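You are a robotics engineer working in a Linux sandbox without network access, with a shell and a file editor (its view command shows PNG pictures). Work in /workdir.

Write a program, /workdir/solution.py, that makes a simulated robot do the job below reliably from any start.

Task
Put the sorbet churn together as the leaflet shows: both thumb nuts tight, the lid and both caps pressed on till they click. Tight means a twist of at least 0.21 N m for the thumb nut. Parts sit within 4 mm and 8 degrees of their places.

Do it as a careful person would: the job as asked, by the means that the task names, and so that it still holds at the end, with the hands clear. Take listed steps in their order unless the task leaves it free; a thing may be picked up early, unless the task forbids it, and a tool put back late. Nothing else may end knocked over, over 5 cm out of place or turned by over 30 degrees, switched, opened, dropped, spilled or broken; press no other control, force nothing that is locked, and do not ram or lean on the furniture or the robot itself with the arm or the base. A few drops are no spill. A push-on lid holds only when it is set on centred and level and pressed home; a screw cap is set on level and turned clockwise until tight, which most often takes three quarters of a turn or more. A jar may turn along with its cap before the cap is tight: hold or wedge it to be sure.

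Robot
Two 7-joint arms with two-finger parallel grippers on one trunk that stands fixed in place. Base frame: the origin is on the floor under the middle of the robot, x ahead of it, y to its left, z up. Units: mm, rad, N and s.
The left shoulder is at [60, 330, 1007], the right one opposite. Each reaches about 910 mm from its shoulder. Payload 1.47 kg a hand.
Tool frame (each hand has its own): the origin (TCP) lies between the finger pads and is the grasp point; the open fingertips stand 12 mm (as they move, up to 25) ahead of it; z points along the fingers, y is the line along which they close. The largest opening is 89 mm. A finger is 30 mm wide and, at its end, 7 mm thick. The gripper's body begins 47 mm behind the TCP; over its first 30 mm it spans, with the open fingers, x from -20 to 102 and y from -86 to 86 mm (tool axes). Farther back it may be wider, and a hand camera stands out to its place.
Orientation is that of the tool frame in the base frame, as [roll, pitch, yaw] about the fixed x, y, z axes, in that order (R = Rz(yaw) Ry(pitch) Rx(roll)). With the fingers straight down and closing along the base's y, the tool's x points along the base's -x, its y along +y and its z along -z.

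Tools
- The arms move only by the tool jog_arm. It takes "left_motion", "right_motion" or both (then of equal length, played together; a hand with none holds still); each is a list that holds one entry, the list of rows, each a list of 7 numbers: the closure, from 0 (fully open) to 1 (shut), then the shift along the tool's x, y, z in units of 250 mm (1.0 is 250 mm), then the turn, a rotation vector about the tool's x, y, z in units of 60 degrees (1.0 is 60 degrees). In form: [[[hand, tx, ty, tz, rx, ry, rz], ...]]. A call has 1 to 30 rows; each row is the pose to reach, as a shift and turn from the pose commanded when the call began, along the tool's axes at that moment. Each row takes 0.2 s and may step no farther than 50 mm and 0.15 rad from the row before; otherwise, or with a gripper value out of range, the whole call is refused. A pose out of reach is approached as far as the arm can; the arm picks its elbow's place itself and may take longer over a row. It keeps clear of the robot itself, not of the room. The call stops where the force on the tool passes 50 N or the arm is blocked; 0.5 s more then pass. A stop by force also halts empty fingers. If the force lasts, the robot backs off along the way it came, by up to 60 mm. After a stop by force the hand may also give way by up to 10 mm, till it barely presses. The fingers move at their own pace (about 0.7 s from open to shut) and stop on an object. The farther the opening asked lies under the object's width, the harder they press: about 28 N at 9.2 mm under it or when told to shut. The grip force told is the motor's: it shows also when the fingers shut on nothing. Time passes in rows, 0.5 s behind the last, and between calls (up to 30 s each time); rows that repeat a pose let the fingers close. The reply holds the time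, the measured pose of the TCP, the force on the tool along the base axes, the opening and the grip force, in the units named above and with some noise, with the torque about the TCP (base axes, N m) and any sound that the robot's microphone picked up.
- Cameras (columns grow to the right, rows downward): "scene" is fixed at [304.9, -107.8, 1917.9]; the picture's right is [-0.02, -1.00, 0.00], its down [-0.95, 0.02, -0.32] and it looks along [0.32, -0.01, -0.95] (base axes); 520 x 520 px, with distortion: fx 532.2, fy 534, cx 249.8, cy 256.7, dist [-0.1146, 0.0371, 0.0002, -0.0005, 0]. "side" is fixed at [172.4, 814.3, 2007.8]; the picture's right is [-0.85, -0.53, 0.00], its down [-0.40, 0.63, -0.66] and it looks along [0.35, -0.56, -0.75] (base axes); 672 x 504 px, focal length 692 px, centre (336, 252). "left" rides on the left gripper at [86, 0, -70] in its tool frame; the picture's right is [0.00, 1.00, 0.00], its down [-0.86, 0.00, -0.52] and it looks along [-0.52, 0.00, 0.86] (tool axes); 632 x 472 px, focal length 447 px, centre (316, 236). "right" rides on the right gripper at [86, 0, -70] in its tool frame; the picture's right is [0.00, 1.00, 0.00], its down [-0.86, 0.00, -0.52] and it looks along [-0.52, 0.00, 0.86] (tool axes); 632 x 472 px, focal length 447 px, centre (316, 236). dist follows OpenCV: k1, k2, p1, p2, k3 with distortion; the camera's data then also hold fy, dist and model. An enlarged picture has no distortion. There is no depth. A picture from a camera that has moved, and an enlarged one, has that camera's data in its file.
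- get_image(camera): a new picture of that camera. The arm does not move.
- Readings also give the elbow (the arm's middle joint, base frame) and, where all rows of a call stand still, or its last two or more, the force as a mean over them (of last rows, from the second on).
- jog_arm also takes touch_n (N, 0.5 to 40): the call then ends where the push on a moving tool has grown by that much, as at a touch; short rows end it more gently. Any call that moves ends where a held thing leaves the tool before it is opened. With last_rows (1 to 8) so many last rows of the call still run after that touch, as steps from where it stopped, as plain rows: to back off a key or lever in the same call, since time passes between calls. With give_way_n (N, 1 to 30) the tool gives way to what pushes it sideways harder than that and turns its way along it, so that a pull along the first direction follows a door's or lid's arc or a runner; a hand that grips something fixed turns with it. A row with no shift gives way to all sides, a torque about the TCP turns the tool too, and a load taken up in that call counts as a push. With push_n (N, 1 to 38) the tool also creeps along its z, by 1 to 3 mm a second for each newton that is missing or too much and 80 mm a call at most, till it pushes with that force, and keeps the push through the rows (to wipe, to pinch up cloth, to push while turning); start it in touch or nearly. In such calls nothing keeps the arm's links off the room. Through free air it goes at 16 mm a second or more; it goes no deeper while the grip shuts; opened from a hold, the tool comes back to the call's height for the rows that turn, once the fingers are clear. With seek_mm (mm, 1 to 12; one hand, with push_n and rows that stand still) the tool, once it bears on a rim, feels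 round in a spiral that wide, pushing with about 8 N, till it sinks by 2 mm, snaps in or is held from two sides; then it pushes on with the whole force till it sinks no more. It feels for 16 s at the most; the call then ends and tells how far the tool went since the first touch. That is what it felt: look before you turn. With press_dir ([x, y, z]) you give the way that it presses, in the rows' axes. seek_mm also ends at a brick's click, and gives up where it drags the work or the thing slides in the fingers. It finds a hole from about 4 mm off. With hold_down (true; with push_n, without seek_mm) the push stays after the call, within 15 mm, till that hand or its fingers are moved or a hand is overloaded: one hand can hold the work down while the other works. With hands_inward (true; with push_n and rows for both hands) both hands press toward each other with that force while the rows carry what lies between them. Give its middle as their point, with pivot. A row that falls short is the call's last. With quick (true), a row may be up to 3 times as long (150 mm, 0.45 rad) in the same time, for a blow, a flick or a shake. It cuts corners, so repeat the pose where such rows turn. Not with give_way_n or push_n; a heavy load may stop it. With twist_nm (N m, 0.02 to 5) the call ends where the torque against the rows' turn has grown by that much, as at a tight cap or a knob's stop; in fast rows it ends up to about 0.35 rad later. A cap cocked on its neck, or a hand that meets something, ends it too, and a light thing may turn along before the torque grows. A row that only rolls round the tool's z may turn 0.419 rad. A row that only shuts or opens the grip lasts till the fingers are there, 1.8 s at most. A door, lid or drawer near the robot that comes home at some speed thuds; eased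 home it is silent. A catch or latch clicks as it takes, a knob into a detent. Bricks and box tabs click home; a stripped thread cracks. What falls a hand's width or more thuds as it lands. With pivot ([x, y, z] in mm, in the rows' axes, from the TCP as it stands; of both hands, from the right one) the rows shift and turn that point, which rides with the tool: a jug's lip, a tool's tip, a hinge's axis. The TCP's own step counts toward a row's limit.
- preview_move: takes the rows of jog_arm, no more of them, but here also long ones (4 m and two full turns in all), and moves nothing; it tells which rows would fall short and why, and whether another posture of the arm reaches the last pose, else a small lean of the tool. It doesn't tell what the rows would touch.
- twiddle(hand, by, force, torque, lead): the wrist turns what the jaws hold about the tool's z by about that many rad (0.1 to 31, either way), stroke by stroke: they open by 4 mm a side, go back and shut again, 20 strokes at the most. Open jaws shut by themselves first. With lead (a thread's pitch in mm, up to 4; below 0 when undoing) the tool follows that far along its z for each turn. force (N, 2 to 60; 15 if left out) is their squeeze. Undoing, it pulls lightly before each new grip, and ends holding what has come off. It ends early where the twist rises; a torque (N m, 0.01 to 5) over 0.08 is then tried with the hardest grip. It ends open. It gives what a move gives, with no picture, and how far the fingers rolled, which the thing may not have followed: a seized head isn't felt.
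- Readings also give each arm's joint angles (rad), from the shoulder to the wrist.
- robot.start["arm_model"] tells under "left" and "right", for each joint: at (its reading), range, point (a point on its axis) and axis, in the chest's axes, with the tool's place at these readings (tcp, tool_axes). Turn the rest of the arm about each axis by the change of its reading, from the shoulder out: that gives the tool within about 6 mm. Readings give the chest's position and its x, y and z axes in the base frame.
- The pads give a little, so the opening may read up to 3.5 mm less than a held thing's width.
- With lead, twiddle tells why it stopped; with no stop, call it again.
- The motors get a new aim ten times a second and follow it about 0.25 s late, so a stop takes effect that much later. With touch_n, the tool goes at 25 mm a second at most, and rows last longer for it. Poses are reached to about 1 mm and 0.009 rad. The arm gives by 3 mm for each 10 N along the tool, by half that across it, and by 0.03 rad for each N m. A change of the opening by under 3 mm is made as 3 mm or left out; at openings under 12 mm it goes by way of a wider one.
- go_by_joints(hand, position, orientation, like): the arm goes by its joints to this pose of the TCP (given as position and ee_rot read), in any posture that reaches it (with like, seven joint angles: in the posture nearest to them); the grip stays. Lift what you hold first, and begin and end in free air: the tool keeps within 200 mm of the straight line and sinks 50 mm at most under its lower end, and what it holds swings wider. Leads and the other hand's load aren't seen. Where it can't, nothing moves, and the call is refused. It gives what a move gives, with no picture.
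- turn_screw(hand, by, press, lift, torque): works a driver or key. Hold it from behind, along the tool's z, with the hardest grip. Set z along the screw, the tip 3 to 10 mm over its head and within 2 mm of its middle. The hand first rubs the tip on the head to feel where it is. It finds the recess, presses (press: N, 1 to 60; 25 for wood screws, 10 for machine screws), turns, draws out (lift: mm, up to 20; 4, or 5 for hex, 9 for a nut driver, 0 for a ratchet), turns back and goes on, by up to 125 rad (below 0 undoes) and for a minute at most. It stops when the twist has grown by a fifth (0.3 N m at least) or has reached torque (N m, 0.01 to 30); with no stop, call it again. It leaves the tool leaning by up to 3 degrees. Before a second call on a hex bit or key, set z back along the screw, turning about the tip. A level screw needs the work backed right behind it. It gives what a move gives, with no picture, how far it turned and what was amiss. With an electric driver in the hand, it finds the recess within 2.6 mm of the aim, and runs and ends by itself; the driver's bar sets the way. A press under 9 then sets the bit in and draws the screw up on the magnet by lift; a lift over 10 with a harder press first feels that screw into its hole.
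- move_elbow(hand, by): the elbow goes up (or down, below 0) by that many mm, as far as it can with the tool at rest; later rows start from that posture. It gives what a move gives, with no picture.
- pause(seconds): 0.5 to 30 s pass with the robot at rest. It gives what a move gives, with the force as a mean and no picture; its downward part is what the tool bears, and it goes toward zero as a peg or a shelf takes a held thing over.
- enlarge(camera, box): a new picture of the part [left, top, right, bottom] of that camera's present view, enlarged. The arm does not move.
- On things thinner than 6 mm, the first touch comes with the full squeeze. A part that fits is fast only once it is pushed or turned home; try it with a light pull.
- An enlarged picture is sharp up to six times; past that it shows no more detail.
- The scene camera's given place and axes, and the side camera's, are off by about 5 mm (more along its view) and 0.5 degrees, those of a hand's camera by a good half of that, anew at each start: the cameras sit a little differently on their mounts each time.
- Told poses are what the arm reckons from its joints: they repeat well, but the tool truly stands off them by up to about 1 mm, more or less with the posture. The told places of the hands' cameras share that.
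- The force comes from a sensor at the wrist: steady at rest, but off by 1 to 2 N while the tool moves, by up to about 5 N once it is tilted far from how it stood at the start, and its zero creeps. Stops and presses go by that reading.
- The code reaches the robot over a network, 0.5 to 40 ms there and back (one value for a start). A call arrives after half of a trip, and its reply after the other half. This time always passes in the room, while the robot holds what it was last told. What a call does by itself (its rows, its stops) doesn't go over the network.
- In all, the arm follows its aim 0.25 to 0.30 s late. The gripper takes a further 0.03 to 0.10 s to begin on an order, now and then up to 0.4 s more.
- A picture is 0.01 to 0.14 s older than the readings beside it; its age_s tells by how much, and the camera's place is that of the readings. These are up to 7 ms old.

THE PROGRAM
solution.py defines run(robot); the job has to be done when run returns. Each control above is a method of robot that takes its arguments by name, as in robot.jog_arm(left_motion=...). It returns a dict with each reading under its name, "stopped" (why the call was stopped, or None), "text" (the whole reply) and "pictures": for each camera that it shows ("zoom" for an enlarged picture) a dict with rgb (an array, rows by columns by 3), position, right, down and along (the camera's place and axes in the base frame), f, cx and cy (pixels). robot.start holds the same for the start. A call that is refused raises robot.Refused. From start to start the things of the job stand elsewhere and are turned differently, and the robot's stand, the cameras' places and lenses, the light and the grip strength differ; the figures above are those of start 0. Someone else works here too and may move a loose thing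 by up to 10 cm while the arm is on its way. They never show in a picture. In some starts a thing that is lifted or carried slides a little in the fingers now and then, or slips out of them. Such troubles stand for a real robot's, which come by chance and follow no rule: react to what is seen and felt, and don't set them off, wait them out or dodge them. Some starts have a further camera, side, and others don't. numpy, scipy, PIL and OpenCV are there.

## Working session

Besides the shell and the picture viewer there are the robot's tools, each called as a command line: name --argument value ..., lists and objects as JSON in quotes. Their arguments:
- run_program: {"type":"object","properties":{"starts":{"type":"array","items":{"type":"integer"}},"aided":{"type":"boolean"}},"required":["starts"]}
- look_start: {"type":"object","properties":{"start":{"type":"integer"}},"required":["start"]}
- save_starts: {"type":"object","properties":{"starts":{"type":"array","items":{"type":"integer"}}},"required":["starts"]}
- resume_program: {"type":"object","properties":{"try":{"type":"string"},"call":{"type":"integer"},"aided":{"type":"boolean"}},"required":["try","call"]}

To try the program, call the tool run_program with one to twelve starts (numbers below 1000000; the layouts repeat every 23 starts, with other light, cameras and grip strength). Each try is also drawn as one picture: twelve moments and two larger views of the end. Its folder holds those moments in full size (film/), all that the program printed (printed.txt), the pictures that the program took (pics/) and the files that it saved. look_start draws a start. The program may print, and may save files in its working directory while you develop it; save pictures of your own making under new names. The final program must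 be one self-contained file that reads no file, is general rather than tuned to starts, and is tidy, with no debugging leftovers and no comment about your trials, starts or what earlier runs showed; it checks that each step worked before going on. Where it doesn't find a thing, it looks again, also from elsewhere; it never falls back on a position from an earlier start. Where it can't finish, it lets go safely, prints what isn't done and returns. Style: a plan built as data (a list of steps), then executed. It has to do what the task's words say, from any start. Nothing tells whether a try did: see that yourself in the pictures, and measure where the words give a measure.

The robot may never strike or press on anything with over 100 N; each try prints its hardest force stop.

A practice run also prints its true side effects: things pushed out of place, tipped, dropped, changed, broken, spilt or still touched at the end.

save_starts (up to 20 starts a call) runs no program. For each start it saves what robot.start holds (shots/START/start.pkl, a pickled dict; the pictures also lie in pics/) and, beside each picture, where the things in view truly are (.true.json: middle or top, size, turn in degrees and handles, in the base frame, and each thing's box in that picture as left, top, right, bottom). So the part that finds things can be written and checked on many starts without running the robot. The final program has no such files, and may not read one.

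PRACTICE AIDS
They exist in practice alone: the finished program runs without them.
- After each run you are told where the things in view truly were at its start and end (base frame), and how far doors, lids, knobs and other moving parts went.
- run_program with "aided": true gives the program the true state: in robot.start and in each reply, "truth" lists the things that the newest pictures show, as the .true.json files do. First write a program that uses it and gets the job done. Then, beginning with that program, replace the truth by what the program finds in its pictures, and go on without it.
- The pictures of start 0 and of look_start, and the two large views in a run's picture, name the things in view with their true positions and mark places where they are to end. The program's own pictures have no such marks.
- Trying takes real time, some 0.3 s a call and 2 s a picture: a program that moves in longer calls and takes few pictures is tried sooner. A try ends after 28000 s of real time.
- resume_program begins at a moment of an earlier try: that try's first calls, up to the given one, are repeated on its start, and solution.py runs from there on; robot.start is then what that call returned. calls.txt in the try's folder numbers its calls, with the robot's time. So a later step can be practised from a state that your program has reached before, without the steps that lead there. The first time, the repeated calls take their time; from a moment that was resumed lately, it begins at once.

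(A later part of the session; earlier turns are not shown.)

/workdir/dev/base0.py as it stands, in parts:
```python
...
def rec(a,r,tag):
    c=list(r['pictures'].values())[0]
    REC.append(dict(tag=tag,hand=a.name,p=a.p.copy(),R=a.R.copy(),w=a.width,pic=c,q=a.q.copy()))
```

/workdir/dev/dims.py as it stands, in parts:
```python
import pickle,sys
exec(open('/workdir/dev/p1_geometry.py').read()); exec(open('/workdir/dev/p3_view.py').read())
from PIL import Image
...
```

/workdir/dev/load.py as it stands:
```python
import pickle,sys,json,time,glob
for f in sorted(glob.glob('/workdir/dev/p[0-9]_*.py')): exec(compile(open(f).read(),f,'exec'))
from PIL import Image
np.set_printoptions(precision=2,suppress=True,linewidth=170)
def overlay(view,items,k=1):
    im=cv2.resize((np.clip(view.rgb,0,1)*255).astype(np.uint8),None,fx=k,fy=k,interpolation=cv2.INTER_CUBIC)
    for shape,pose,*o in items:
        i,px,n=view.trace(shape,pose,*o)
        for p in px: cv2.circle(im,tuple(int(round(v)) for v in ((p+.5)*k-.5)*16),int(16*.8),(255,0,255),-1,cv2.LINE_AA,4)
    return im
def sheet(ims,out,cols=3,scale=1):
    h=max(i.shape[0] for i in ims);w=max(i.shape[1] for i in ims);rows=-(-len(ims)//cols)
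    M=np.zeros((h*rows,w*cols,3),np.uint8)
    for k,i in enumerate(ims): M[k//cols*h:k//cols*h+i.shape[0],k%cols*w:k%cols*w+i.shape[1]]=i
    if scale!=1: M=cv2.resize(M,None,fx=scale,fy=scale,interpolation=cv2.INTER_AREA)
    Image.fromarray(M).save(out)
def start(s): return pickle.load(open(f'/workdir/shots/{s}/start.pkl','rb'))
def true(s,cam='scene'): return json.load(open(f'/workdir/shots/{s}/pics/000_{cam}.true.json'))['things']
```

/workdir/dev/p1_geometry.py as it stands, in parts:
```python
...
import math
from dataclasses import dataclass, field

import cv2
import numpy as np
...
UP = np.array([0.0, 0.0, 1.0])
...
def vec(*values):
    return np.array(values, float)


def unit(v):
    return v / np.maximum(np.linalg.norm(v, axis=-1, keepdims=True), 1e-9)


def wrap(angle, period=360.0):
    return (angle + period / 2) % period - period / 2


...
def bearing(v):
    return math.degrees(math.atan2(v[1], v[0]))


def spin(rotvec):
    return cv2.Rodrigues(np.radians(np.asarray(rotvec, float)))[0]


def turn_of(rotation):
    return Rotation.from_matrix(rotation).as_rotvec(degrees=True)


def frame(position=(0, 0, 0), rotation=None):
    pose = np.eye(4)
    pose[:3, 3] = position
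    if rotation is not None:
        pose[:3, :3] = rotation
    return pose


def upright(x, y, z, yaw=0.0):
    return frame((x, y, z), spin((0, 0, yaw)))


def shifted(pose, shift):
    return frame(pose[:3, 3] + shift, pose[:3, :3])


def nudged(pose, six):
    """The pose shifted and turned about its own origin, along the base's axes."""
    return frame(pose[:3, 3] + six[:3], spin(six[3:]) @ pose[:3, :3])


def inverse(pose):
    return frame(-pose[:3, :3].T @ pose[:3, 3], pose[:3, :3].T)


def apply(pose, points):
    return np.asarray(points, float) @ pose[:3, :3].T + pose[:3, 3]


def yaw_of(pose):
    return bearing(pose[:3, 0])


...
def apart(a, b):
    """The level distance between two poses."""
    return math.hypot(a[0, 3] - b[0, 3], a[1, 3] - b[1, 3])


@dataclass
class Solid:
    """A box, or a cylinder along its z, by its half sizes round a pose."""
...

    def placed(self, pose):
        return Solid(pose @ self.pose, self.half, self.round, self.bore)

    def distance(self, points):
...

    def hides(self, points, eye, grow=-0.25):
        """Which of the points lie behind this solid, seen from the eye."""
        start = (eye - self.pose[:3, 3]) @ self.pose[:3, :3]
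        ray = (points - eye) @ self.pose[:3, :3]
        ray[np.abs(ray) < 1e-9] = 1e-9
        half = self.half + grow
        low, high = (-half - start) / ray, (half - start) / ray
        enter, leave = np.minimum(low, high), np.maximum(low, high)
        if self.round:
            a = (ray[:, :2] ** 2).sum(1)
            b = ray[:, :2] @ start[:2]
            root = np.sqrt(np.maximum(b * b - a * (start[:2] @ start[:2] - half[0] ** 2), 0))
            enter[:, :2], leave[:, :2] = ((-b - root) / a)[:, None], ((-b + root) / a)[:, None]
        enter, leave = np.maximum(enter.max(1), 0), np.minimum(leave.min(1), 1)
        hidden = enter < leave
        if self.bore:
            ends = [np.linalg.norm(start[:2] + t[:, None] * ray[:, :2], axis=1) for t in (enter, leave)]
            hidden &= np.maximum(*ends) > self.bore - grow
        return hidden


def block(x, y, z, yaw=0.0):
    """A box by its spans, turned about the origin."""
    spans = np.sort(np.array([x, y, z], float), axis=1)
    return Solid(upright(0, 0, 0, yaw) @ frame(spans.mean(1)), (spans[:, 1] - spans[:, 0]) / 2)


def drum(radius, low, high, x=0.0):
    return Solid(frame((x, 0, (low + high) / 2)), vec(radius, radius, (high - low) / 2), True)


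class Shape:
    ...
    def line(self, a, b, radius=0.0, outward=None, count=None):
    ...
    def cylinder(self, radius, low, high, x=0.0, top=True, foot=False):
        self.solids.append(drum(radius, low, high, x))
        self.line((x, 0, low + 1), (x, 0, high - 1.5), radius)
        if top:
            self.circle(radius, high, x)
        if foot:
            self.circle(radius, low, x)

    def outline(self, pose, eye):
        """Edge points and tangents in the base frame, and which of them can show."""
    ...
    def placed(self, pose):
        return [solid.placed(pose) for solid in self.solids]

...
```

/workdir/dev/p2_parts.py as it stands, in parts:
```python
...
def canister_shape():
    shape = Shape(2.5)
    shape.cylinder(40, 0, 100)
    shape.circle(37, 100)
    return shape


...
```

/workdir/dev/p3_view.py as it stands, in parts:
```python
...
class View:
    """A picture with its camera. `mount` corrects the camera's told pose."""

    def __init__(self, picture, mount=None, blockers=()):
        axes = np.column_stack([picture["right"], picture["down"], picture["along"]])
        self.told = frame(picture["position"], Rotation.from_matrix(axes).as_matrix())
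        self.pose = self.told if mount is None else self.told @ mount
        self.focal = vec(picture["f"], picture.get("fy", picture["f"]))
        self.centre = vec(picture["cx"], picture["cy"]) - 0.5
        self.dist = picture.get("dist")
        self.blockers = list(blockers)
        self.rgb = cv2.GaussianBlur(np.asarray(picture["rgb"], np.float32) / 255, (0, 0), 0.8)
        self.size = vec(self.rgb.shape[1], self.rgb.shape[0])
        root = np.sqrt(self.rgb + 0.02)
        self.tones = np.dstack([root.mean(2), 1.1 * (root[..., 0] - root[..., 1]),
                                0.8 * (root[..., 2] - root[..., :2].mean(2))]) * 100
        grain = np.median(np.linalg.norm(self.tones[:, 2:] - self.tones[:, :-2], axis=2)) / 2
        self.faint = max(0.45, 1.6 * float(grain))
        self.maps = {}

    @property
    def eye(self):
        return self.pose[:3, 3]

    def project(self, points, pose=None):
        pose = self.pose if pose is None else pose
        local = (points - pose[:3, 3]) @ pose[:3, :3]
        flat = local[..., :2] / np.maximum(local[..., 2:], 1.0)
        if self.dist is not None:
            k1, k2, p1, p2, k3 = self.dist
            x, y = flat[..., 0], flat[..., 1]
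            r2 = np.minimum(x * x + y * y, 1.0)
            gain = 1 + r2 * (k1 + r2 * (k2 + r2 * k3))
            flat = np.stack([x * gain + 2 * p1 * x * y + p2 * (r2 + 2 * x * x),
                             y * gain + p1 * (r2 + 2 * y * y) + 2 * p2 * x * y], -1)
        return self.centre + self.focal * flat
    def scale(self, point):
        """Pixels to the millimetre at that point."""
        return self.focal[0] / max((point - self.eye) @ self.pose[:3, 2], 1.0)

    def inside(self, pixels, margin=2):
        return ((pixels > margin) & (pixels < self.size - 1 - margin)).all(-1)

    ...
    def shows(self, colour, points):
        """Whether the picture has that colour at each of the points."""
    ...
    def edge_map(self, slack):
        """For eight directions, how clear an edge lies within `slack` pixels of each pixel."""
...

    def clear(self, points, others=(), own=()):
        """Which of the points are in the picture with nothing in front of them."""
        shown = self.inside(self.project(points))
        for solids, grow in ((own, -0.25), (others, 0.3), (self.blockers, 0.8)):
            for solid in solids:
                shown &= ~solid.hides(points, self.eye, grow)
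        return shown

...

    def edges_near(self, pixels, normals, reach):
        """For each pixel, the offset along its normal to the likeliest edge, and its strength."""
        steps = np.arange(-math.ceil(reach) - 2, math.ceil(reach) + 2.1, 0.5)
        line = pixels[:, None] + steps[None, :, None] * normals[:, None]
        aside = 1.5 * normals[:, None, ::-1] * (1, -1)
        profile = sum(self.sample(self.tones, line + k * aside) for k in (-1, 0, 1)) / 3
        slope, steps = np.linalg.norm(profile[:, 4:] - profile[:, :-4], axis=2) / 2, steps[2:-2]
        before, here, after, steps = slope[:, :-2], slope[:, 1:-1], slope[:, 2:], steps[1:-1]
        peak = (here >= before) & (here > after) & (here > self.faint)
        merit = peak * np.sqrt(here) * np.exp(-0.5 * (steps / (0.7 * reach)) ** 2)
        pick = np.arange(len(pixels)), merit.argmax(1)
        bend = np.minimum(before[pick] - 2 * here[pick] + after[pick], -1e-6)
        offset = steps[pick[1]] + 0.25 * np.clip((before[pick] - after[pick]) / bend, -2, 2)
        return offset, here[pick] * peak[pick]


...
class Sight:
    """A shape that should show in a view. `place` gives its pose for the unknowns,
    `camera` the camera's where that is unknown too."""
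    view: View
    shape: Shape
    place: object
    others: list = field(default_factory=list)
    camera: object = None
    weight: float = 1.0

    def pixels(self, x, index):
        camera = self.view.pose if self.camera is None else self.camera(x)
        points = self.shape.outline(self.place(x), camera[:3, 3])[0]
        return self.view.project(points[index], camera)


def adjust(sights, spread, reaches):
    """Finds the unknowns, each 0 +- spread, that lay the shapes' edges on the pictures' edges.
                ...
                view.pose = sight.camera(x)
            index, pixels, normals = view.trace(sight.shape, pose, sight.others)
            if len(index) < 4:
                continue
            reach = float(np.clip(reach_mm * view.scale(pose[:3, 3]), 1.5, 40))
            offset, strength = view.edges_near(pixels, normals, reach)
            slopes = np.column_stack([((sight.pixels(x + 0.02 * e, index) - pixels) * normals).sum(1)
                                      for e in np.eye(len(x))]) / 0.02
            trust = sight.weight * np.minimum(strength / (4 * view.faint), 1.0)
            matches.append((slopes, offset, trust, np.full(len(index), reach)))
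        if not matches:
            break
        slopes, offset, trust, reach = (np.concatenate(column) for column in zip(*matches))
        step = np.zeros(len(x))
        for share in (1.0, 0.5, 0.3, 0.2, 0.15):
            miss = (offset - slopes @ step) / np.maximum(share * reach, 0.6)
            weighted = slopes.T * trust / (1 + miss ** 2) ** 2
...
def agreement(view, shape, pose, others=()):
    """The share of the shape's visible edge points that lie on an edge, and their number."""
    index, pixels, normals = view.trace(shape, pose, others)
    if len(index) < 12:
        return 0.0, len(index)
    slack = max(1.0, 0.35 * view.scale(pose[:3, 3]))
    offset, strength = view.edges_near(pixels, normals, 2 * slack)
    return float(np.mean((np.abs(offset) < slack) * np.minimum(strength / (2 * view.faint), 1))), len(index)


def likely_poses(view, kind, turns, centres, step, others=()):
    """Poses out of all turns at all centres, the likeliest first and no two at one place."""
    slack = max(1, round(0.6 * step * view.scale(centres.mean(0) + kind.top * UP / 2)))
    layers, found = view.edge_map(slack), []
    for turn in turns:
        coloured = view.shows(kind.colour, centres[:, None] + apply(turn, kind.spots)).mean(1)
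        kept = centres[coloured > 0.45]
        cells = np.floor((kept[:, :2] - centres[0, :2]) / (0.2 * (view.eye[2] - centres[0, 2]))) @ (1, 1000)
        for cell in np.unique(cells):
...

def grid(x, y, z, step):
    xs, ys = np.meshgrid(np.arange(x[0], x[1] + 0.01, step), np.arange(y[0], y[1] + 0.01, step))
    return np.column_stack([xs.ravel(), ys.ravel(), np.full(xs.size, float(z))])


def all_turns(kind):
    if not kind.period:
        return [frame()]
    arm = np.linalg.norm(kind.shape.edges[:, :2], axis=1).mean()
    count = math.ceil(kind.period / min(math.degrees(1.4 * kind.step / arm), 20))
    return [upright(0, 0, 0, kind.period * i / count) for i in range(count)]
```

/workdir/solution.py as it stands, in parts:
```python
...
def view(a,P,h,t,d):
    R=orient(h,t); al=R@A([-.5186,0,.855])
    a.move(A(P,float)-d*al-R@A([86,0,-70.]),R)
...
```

```bash
cd /workdir; grep -l "forearm" runs/*/printed.txt; grep -h -B6 -A2 "forearm" runs/*/printed.txt | cut -c1-330 | head -24; grep -h "joints allow" runs/*/printed.txt | head -3 | cut -c1-300; python3 - <<'E'
import pickle
d=pickle.load(open('shots/0/start.pkl','rb'))
import pprint; pprint.pprint(d['arm_model']['left'],width=200,compact=True)
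print([k for k in d])
E
```

```text
runs/005_start7/printed.txt
right grip 0 -> 0.0 22.4 f [0.3 0.2 0.2] 
right move [ 689.55 -314.   1026.7 ] err [ 0.15 -1.1  -0.4 ] rot [ 0.08  0.69 -0.07] f [0.5 0.  0.7] w 0.0 t 122.1 None 
right move [ 583.01 -339.21  962.37] err [-0.31  0.51 -0.47] rot [-0.03 -0.55  0.13] f [ 0.5 -0.1  0.7] w 0.0 t 124.7 None 
right move [ 742.64 -268.29 1023.89] err [-2.94 -3.41 -1.89] rot [ 1.31 -1.02 -1.47] f [ 0.2 -0.4  0.1] w 0.0 t 127.5 None right hand out of reach, approached as far as the arm can: row 11 (row 11: the arm is stretched; short by 4.0 mm and 0.035 rad)
right move [ 713.55 -437.    999.7 ] err [-0.45  0.1   0.4 ] rot [-0.32  0.    0.03] f [ 0.8 -0.3  0.1] w 0.0 t 130.2 None 
right move [ 607.01 -462.21  935.37] err [0.39 0.31 0.23] rot [-0.13  0.08  0.07] f [0.3 0.1 0.3] w 0.0 t 132.8 None 
right move [ 766.64 -391.29  996.89] err [-122.74  -31.51  -53.69] rot [ 33.03 -39.94 -40.48] f [0.6 0.  0.3] w 0.0 t 134.9 stopped in row 5 (right hand): the arm was blocked (forearm on something outside); the commanded pose is now the measured one the right forearm leant on something, up to 46 N | hardest press of base, trunk 
right move [ 570.55 -301.    995.7 ] err [-0.35 -0.2   0.  ] rot [ 0.08 -0.23  0.05] f [ 0.4 -0.3 -0.1] w 0.0 t 136.7 None hardest press of base, trunk or arm so far: 43 N | stops so far: 1
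right move [ 464.01 -326.21  931.37] err [0.09 1.01 0.43] rot [ 0.02  0.05 -0.  ] f [ 0.2 -0.3  0.8] w 0.0 t 138.6 None hardest press of base, trunk or arm so far: 43 N | stops so far: 1
left move [ 450.  400. 1050.] err [-0.1  0.1 -0.6] rot [0.09 0.11 0.09] f [0.2 0.1 0. ] w 88.8 t 1.9 None left joints allow a turn about the tool's z of: [6.109, -1.047]
left joints allow a turn about the tool's z of: [6.109, -1.047]
chest axes: [[1.0, 0.0, 0.0], [0.0, 1.0, 0.0], [0.0, 0.0, 1.0]] dict_keys(['stopped', 'text', 'time_s', 'left_position', 'left_ee_rot', 'left_ft_force', 'left_ft_torque', 'left_width', 'left_grasp_force', 'left_joint angles', 'left_elbow', 'right_position', 'right_ee_rot', 'right_ft_force', 'right_f
{'at': [-0.15464, 0.14364, -0.47874, 1.72718, 0.06789, 1.28718, 2.49425],
 'axis': [[0.0, 0.0, -1.0], [-0.154, 0.9881, 0.0], [-0.1414, -0.022, -0.9897], [-0.5871, 0.8068, 0.0659], [-0.7653, -0.5798, 0.2797], [-0.6037, 0.7972, 0.0008], [0.0004, -0.0008, 1.0]],
 'point': [[60.0, 330.0, 0.0], [60.0, 330.0, 0.0], [101.4, 336.5, 290.0], [143.3, 367.5, 283.3], [425.8, 574.8, 261.7], [425.8, 574.8, 261.7], [486.4, 620.8, 164.8]],
 'range': [[-3.05433, 3.05433], [-2.02458, 2.05949], [-3.05433, 3.05433], [-0.05236, 3.15905], [-3.05433, 3.05433], [-1.65806, 3.10669], [-3.05433, 3.05433]],
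 'slides': [False, False, False, False, False, False, False],
 'tcp': [486.3, 620.9, 15.0],
 'tool_axes': [[-1.0, -0.0007, 0.0004], [-0.0007, 1.0, 0.0008], [-0.0004, 0.0008, -1.0]]}
['stopped', 'text', 'time_s', 'left_position', 'left_ee_rot', 'left_ft_force', 'left_ft_torque', 'left_width', 'left_grasp_force', 'left_joint angles', 'left_elbow', 'right_position', 'right_ee_rot', 'right_ft_force', 'right_ft_torque', 'right_width', 'right_grasp_force', 'right_joint angles', 'right_elbow', 'chest position', 'chest axes', 'pictures', 'arm_model']
```

View /workdir/runs/007_start14/pics/207_left.png

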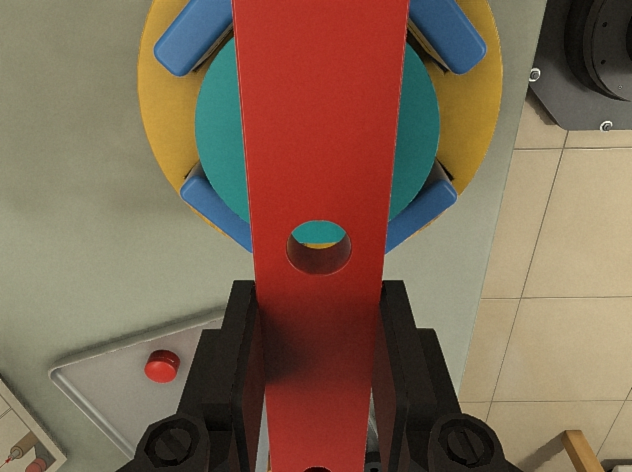

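```bash
cd /workdir; cat > dev/p4_hand.py <<'E'


# ------------------------------------------------------------------- hands

OPEN = 89.0
LENS = frame((86, 0, -70), np.column_stack([(0, 1, 0), (-0.8551, 0, -0.5185), (-0.5185, 0, 0.8551)]))


def tool_pose(position, heading, lean=0.0, roll=0.0):
    """The tool pointing down, its camera toward `heading` and its wrist leaning away from there."""
    return frame(position, spin((0, 0, heading)) @ spin((0, -lean, 0)) @ spin((180 + roll, 0, 0)))


def fingertip(width):
    """How far the fingertips stand ahead of the TCP."""
    return math.sqrt(55 ** 2 - (width / 2 - 9.035) ** 2) - 30.04


def gripper_solids(width):
    tip, inner = fingertip(width), width / 2
    solids = [block((-38, 38), (-52, 52), (-110, -47)), block((20, 104), (-18, 18), (-110, -47)),
              drum(48, -300, -110)]
    for side in (1, -1):
        solids += [block((-16, 16), (side * inner, side * (inner + 7)), (tip - 42, tip)),
                   block((-16, 16), (side * inner, side * (inner + 15)), (tip - 42, tip - 14)),
                   block((-18, 18), (side * inner, side * (inner + 33)), (-50, tip - 34)),
                   block((-18, 18), (side * inner, side * (54 + 0.36 * width)), (-77, tip - 58))]
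    return solids
E
cat > /tmp/g.py <<'E'
exec(open('/workdir/dev/load.py').read())
REC,T=pickle.load(open('/workdir/runs/005_start7/rec.pkl','rb'))
ims=[]
def wire(v,solids,im,k=1):
    for s in solids:
        c=np.array(list(itertools.product((-1,1),repeat=3)))*s.half
        P=apply(s.pose,c)
        for i in range(8):
            for j in range(i):
                if bin(i^j).count('1')==1:
                    L=np.linspace(P[i],P[j],30); L=L[(L-v.eye)@v.pose[:3,2]>5]
                    if len(L)>1: cv2.polylines(im,[(v.project(L)*k).astype(np.int32)],False,(255,0,255),1)
for r in REC:
    if r['tag']=='gripper' or (r['tag']=='fingers' and r['hand']=='left' and round(r['w']) in (89,27,28,29)):
        v=View(r['pic']);im=(np.clip(v.rgb,0,1)**.55*255).astype(np.uint8).copy()
        S=[s.placed(frame(r['p'],r['R'])) for s in gripper_solids(r['w'])]
        wire(v,S if r['tag']=='gripper' else S[3:],im); ims.append(im); print(r['tag'],r['w'],im.shape)
sheet(ims,'/tmp/a.png',3,.9)
E
python3 /tmp/g.py
```

```text
fingers 88.8 (472, 632, 3)
fingers 28.0 (472, 632, 3)
gripper 88.8 (504, 672, 3)
gripper 88.8 (504, 672, 3)
gripper 27.6 (504, 672, 3)
gripper 27.6 (504, 672, 3)
```

View /tmp/a.png

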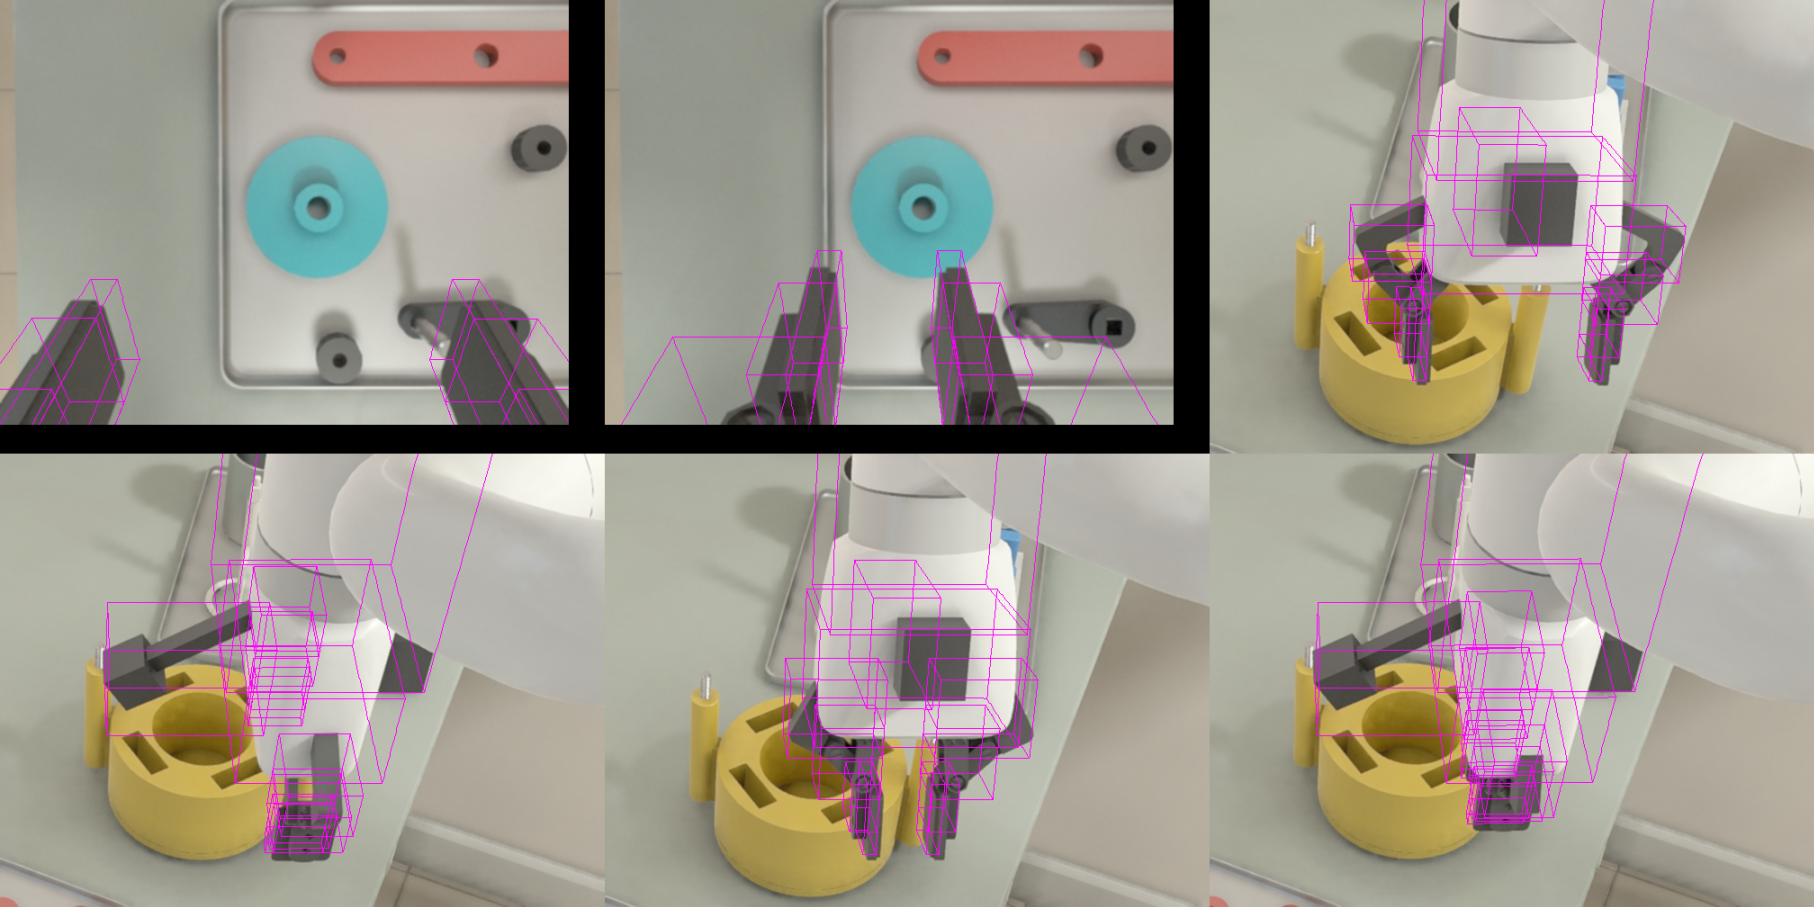

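```bash
cd /workdir/dev; python3 - <<'E'
import re
s=open('p1_geometry.py').read()
s=s.replace('''from dataclasses import dataclass, field
''','''from dataclasses import dataclass, field
from functools import cached_property, lru_cache
''')
s=s.replace('''def inverse(pose):''','''def gap_to(goal, pose):
    """The shift and turn that nudge the pose to the goal."""
    return np.concatenate([goal[:3, 3] - pose[:3, 3], turn_of(goal[:3, :3] @ pose[:3, :3].T)])


def inverse(pose):''')
s=s.replace('''    def hides(self, points, eye, grow=-0.25):''','''    def skin(self, spacing):
        """Points all over its outside."""
        axes = [np.linspace(-half, half, math.ceil(2 * half / spacing) + 1) for half in self.half]
        points = np.stack(np.meshgrid(*axes), -1).reshape(-1, 3)
        points = points[(np.abs(points) > self.half - 1e-6).any(1)]
        if self.round:
            points[:, :2] = unit(points[:, :2]) * np.abs(points[:, :2]).max(1, keepdims=True)
        return apply(self.pose, points)

    def hides(self, points, eye, grow=-0.25):''')
s=s.replace('''    def placed(self, pose):
        return [solid.placed(pose) for solid in self.solids]
''','''    @cached_property
    def skin(self):
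        return np.vstack([solid.skin(2.5 * self.spacing) for solid in self.solids])

    @cached_property
    def bounds(self):
        return self.skin.min(0), self.skin.max(0)

    def distance(self, pose, points, enough):
        """How far the nearest of the points is from the shape at that pose, up to `enough`."""
        local = apply(inverse(pose), points)
        local = local[((local > self.bounds[0] - enough) & (local < self.bounds[1] + enough)).all(1)]
        return min([enough] + [solid.distance(local).min() for solid in self.solids if len(local)])

    def placed(self, pose):
        return [solid.placed(pose) for solid in self.solids]
''')
s+='''

def cheapest(options, further_cost):
    """The best of the (cost, option) pairs once the slow `further_cost` is added, with its whole cost."""
    best, least = None, math.inf
    for cost, option in sorted(options, key=lambda pair: pair[0]):
        if cost >= least:
            break
        cost += further_cost(option)
        if cost < least:
            best, least = option, cost
    return best, least
'''
open('p1_geometry.py','w').write(s)

s=open('p2_parts.py').read()
s=s.replace("shape.cylinder(40, 0, 100)\n","shape.cylinder(40, 0, 100, foot=True)\n")
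s=s.replace('''@dataclass
class Kind:''','''@dataclass(eq=False)
class Kind:''')
s=s.replace('''    @property
    def top(self):
        return max(solid.pose[2, 3] + solid.half[2] for solid in self.shape.solids)
''','''    @property
    def top(self):
        return self.shape.bounds[1][2]

    def alike(self, pose):
        """All poses in which it looks and fits as in this one."""
        return [pose @ upright(0, 0, 0, yaw) for yaw in np.arange(0, 360, self.period or 15)]
''')
open('p2_parts.py','w').write(s)

s=open('p3_view.py').read()
s=s.replace('''    """A picture with its camera. `mount` corrects the camera's told pose."""

    def __init__(self, picture, mount=None, blockers=()):''','''    """A picture with its camera, and the solids that are known to be in its way."""

    def __init__(self, picture, pose=None, blockers=()):''')
s=s.replace("self.pose = self.told if mount is None else self.told @ mount","self.pose = self.told if pose is None else pose")
a=s.index("    def clear(self, points");b=s.index("    def edges_near")
s=s[:a]+'''    def hidden(self, points, solids, grow):
        """Which of the points lie behind one of the solids."""
        hidden = np.zeros(len(points), bool)
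        rays = unit(points - self.eye)
        for solid in solids:
            middle = solid.pose[:3, 3] - self.eye
            near = (rays @ middle) ** 2 > middle @ middle - solid.half @ solid.half - 4
            if near.any():
                hidden[near] |= solid.hides(points[near], self.eye, grow)
        return hidden

    def clear(self, points, others=()):
        """Which of the points are in the picture with no other thing in front of them."""
        return (self.inside(self.project(points)) & ~self.hidden(points, others, 0.3)
                & ~self.hidden(points, self.blockers, 0.8))

    def facing(self, shape, pose):
        """The shape's edge points and tangents, and which of them it turns to the camera."""
        points, tangents, valid = shape.outline(pose, self.eye)
        end_on = np.linalg.norm(np.cross(tangents, unit(points - self.eye)), axis=1) < 0.3
        return points, tangents, valid & ~end_on & ~self.hidden(points, shape.placed(pose), -0.25)

    def exposure(self, shape, pose, others=()):
        """The share of the shape's outline that is in view."""
        points, _, valid = self.facing(shape, pose)
        return self.clear(points[valid], others).sum() / max(valid.sum(), 1)

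    def trace(self, shape, pose, others=()):
        """The edge points that show: their numbers, pixels and normals."""
        points, tangents, valid = self.facing(shape, pose)
        index = np.flatnonzero(valid & self.clear(points, others))
        pixels = self.project(points[index])
        along = self.project(points[index] + 0.5 * tangents[index]) - pixels
        return index, pixels, unit(along)[:, ::-1] * (1, -1)

'''+s[b:]
s=s.replace('''    camera: object = None
    weight: float = 1.0
''','''    camera: object = None
''')
s=s.replace("trust = sight.weight * np.minimum(strength / (4 * view.faint), 1.0)","trust = np.minimum(strength / (4 * view.faint), 1.0) * min(1.0, 50 / len(index))")
a=s.index("def likely_poses");b=s.index("def grid")
s=s[:a]+'''def likely_poses(view, kind, centres):
    """Upright poses at the centres, the likeliest first and no two at one place."""
    slack = max(1, round(0.6 * kind.step * view.scale(centres.mean(0) + kind.top * UP / 2)))
    layers, found = view.edge_map(slack), []
    for turn in all_turns(kind):
        kept = centres[view.shows(kind.colour, centres[:, None] + apply(turn, kind.spots)).mean(1) > 0.45]
        cells = np.floor(kept[:, :2] / (0.2 * (view.eye[2] - centres[0, 2]))) @ (1, 1000)
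        for cell in np.unique(cells):
            group = kept[cells == cell]
            middle = group.mean(0)
            points, tangents, valid = view.facing(kind.shape, shifted(turn, middle))
            points, tangents = points[valid], tangents[valid]
            along = view.project(points + tangents) - view.project(points)
            layer = np.round(np.arctan2(-along[:, 0], along[:, 1]) * 8 / math.pi).astype(int) % 8
            for count, keep in ((25, 120), (120, 12)):
                some = slice(None, None, len(points) // count + 1)
                pixels = view.project((group - middle)[:, None] + points[some])
                column, row = np.moveaxis(np.clip(pixels + 0.5, 0, view.size - 1).astype(int), -1, 0)
                score = np.where(view.inside(pixels), layers[layer[some], row, column], 0.3).mean(1)
                best = np.argsort(-score)[:keep]
                group, score = group[best], score[best]
            found += [(merit, shifted(turn, centre)) for merit, centre in zip(score, group)]
    poses = []
    for _, pose in sorted(found, key=lambda entry: -entry[0]):
        if all(apart(pose, other) > 2.5 * kind.step or np.abs(pose - other)[:3, :3].max() > 0.5 for other in poses):
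            poses.append(pose)
            yield pose


def refine(view, kind, pose, others, spread, reach):
    """The pose near this one that fits the picture best, and how well it does (0 to 1)."""
    reaches = np.geomspace(reach, 0.8, 5)
    pose = nudged(pose, adjust([Sight(view, kind.shape, lambda x: nudged(pose, x), others)], spread, reaches))
    return pose, likeness(view, kind, pose, others)


def likeness(view, kind, pose, others):
    spots = apply(pose, kind.spots)
    lifted = spots + 0.5 * pose[:3, 2]
    shown = view.clear(lifted, others) & ~view.hidden(lifted, kind.shape.placed(pose), -0.25)
    coloured = view.shows(kind.colour, spots[shown]).mean() if shown.any() else 1.0
    return agreement(view, kind.shape, pose, others) * min(1.0, 0.2 + coloured)


'''+s[b:]
s=s.replace('''    """The share of the shape's visible edge points that lie on an edge, and their number."""''','''    """The share of the shape's visible edge points that lie on an edge of the picture."""''')
s=s.replace("return 0.0, len(index)","return 0.0").replace("np.minimum(strength / (2 * view.faint), 1))), len(index)","np.minimum(strength / (2 * view.faint), 1)))")
open('p3_view.py','w').write(s)
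E
cat > p4_hand.py <<'E'


# ------------------------------------------------------------------- hands

OPEN = 89.0
LENS = frame((86, 0, -70), np.column_stack([(0, 1, 0), (-0.8551, 0, -0.5185), (-0.5185, 0, 0.8551)]))
PLUMB = 31.0         # the lean at which a hand's camera looks straight down


class Trouble(Exception):
    """Something did not go as planned."""


def tool_pose(position, heading, lean=0.0, roll=0.0):
    """The tool pointing down, its camera toward `heading` and its wrist leaning away from there."""
    return frame(position, spin((0, 0, heading)) @ spin((0, -lean, 0)) @ spin((180 + roll, 0, 0)))


def camera_on(point, distance, heading, lean):
    """The tool's pose at which its camera looks at the point."""
    camera = tool_pose((0, 0, 0), heading, lean) @ LENS
    return tool_pose(point - distance * camera[:3, 2] - camera[:3, 3], heading, lean)


def fingertip(width):
    """How far the fingertips stand ahead of the TCP."""
    return math.sqrt(55 ** 2 - (width / 2 - 9.035) ** 2) - 30.04


def gripper_solids(width):
    """The fingers from their tips back, then the body, the camera and the wrist."""
    tip, inner = fingertip(width), width / 2
    links = [(16, inner + 7, (tip - 42, tip)), (13, inner + 15, (tip - 42, tip - 14)),
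             (16, inner + 30, (-50, tip - 37)), (18, 54 + 0.36 * width, (-77, tip - 58))]
    return ([block((-x, x), (side * inner, side * outer), z) for x, outer, z in links for side in (1, -1)]
            + [block((-38, 38), (-52, 52), (-110, -47)), block((20, 104), (-18, 18), (-110, -47)),
               drum(48, -300, -110)])


@lru_cache(maxsize=None)
def gripper_skin(width):
    spacings = (4.5, 4.5, 7, 7, 10, 10, 12, 12, 13, 13, 25)
    return np.vstack([solid.skin(spacing) for solid, spacing in zip(gripper_solids(width), spacings)])


class Hand:
    """One arm with its gripper and camera."""

    def __init__(self, robot, name):
        self.robot, self.name = robot, name
        self.side = 1 if name == "left" else -1
        self.shoulder = vec(60, 330 * self.side, 1007)
        self.opening = OPEN              # as asked for
        self.load = None                 # the thing in the jaws
        self.held = None                 # its pose in the tool's frame
        self.heard = ""
        self.read(robot.start)
        self.lens = inverse(self.pose) @ View(robot.start["pictures"][name]).pose
        self.reset()

    def read(self, reply):
        position, angles, self.force, self.torque, self.width, self.joints = (
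            np.array(reply[f"{self.name}_{key}"], float)
            for key in ("position", "ee_rot", "ft_force", "ft_torque", "width", "joint angles"))
        self.pose = frame(position, Rotation.from_euler("xyz", angles).as_matrix())
        self.heard += "".join(line for line in reply["text"].splitlines() if line.startswith("heard"))

    def call(self, control, **arguments):
        try:
            reply = getattr(self.robot, control)(**arguments)
        except self.robot.Refused as refusal:
            raise Trouble(f"{control} was refused: {refusal}") from refusal
        self.read(reply)
        return reply

    def reset(self):
        """Takes the measured pose for the commanded one."""
        self.aim, self.trim = self.pose, np.zeros(6)

    def skin(self):
        """Points on the gripper and its load, in the tool's frame."""
        points = gripper_skin(round(float(self.width)))
        return points if self.load is None else np.vstack([points, apply(self.held, self.load.kind.shape.skin)])

    def look(self):
        self.call("pause", seconds=0.5)
        picture = self.robot.get_image(camera=self.name)["pictures"][self.name]
        solids = gripper_solids(self.width)[:6] + (self.load.kind.shape.placed(self.held) if self.load else [])
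        return View(picture, self.pose @ self.lens, [solid.placed(self.pose) for solid in solids])

    # What the arm can do

    def azimuth(self, pose):
        return bearing(pose[:3, 3] - self.shoulder)

    def wrist_turn(self, pose):
        return wrap(yaw_of(pose) - self.azimuth(pose))

    def margin(self, pose):
        """How far the arm is from being stretched at that pose."""
        wrist = pose[:3, 3] - 247 * pose[:3, 2] - self.shoulder
        along = wrist @ pose[:3, 2]
        return 649 - math.hypot(np.linalg.norm(wrist - along * pose[:3, 2]) - 76, along)

    def strain(self, pose):
        """A cost for awkward poses; endless for those out of reach."""
        margin, turn = self.margin(pose), abs(self.wrist_turn(pose))
        if margin < 5 or turn > 140:
            return math.inf
        return max(0.0, 45 - margin) ** 2 / 50 + turn / 40 + max(0.0, turn - 100) / 2

    def within_reach(self, pose):
        while self.margin(pose) < 4:
            pose = shifted(pose, 3 * unit(self.shoulder - pose[:3, 3] + 247 * pose[:3, 2]) * (1, 1, 0.2))
        return pose

    def between(self, start, goal, pace):
        """The poses on the straight way, `pace` mm apart; the wrist does not pass its stop."""
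        ends = []
        for pose in (start, goal):
            roll, pitch, _ = Rotation.from_matrix(pose[:3, :3]).as_euler("xyz", degrees=True)
            ends.append(vec(*pose[:3, 3], self.azimuth(pose) + self.wrist_turn(pose), -pitch, wrap(roll - 180)))
        way = ends[1] - ends[0]
        if abs(wrap(way[3])) < 30:
            way[3] = wrap(way[3])
        count = max(1, math.ceil(np.linalg.norm(way[:3]) / pace), math.ceil(np.linalg.norm(way[3:]) / 5))
        return [tool_pose(point[:3], *point[3:]) for point in ends[0] + np.outer(np.arange(1, count + 1) / count, way)]

    # Moving

    def jog(self, poses, **options):
        steps = [inverse(self.aim) @ pose for pose in poses]
        rows = [vec(1 - self.opening / OPEN, *step[:3, 3] / 250, *turn_of(step[:3, :3]) / 60).tolist()
                for step in steps]
        return self.call("jog_arm", **{f"{self.name}_motion": [rows]}, **options)

    def follow(self, poses, **options):
        """Moves through the poses; tells whether it got to their end with no touch."""
        for first in range(0, len(poses), 30):
            part = poses[first:first + 30]
            stopped = self.jog(part, **options)["stopped"]
            if not stopped:
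                self.aim = part[-1]
            elif "as was asked" in stopped:
                along = unit(part[-1][:3, 3] - self.aim[:3, 3])
                self.aim = shifted(part[-1], along * (along @ (self.pose - part[-1])[:3, 3]))
                return False
            else:
                self.reset()
                raise Trouble(stopped)
        return True

    def go(self, goal, pace=40.0, **options):
        return self.follow(self.between(self.aim, nudged(goal, self.trim), pace), **options)

    def shift(self, by, pace=40.0, **options):
        return self.follow(self.between(self.aim, shifted(self.aim, by), pace), **options)

    def descend(self, goal, heights, touch=6.0):
        """Comes down on the goal by way of the heights over it, trimming the arm's error at each."""
        for height in heights:
            wanted = shifted(goal, height * UP)
            pace = float(np.clip(np.linalg.norm((wanted - self.pose)[:3, 3]) / 6, 2, 5))
            if not self.go(wanted, pace, touch_n=touch):
                return False
            self.trim += 0.8 * gap_to(wanted, self.pose)
        return True

    def press(self, newtons, rows=6, **options):
        down = self.pose[:3, :3].T @ -UP
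        reply = self.jog([self.aim] * rows, push_n=newtons, press_dir=down.tolist(), **options)
        self.reset()
        return reply

    def relieve(self, idle):
        """Backs off until the tool bears about the force `idle` again."""
        for _ in range(4):
            excess = self.force - idle
            if excess[2] < 2:
                break
            self.shift(excess * (0.1, 0.1, 0.3), 4)

    def set_jaws(self, opening):
        self.opening = float(np.clip(opening, 0, OPEN))
        self.jog([self.aim])

    def unwind(self):
        """Turns the wrist back from near its stop."""
        self.reset()
        turn = -self.side * math.degrees(self.joints[6])
        if abs(turn) > 90:
            self.follow([nudged(self.aim, vec(0, 0, 0, 0, 0, part))
                         for part in np.linspace(0, turn * 0.7, 28)[1:]])
E
cat > build.sh <<'E'
#!/bin/bash
# build.sh [hook files...]: the source parts, then any dev files
cd /workdir/dev; cat p[0-9]_*.py "$@" > ../solution.py; python3 -m py_compile ../solution.py && wc -l ../solution.py
E
chmod +x build.sh; rm -rf ../__pycache__
cat > x1.py <<'E'


import pickle
np.set_printoptions(precision=2,suppress=True,linewidth=170)
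def run(robot):
    T=robot.start['truth'];REC=[]
    hands=[Hand(robot,n) for n in('left','right')]
    def rec(h,tag):
        h.call('pause',seconds=.5);r=robot.get_image(camera=h.name)
        REC.append(dict(tag=tag,hand=h.name,pose=h.pose,w=float(h.width),lens=h.lens,pic=r['pictures'][h.name],truth=r['truth'],q=h.joints))
    for h in hands:
        h.go(frame((430,380*h.side,1080),h.pose[:3,:3]));h.unwind();h.go(tool_pose((340,380*h.side,1080),0));r=h.call('move_elbow',hand=h.name,by=200);h.reset()
        print(h.name,h.pose[:3,3],h.joints,r[h.name+'_elbow'],gap_to(h.lens,LENS))
    r=robot.get_image(camera='scene');REC.append(dict(tag='scene',pic=r['pictures']['scene'],truth=r['truth']));T=r['truth']
    c=lambda n:vec(*[t for t in T if t['name']==n][0]['centre'][:2],740)
    for h,p in zip(hands,(c('cross bar')-vec(65,-10,0),(c('steel canister')+c('freezer pack'))/2)):
        h.go(h.within_reach(camera_on(p,370,0,PLUMB)));rec(h,'survey')
        tub=c('churn tub')+90*UP;az=h.azimuth(frame(tub))
        for turn,lean,d in((0,31,290),(-50,20,250),(-100,12,230),(0,50,260),(50,20,250),(100,12,230),(0,5,250)):
            g=camera_on(tub,d,az+turn,lean)
            if h.margin(g)<8: print('skip',turn,h.margin(g));continue
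            h.go(g);rec(h,'tub');print(h.name,turn,lean,g[:3,3],'margin',round(h.margin(g)),'J7',round(math.degrees(h.joints[6])),round(h.wrist_turn(g)),'err',gap_to(g,h.pose),'lens',gap_to(inverse(h.pose)@View(REC[-1]['pic']).told,h.lens))
        for head,lean in((0,18),(50,0),(-60,10)):
            g=tool_pose((600,120*h.side,960),head,lean);h.reset();h.go(shifted(g,50*UP));h.reset()
            for z in(30,16,8,4,0,-4,-30):
                h.descend(g,[z]);print('   ',z,gap_to(shifted(g,z*UP),h.pose))
        h.reset();h.go(tool_pose((340,380*h.side,1080),0))
    pickle.dump(REC,open('rec.pkl','wb'))
E
./build.sh x1.py
```

```text
936 ../solution.py
```

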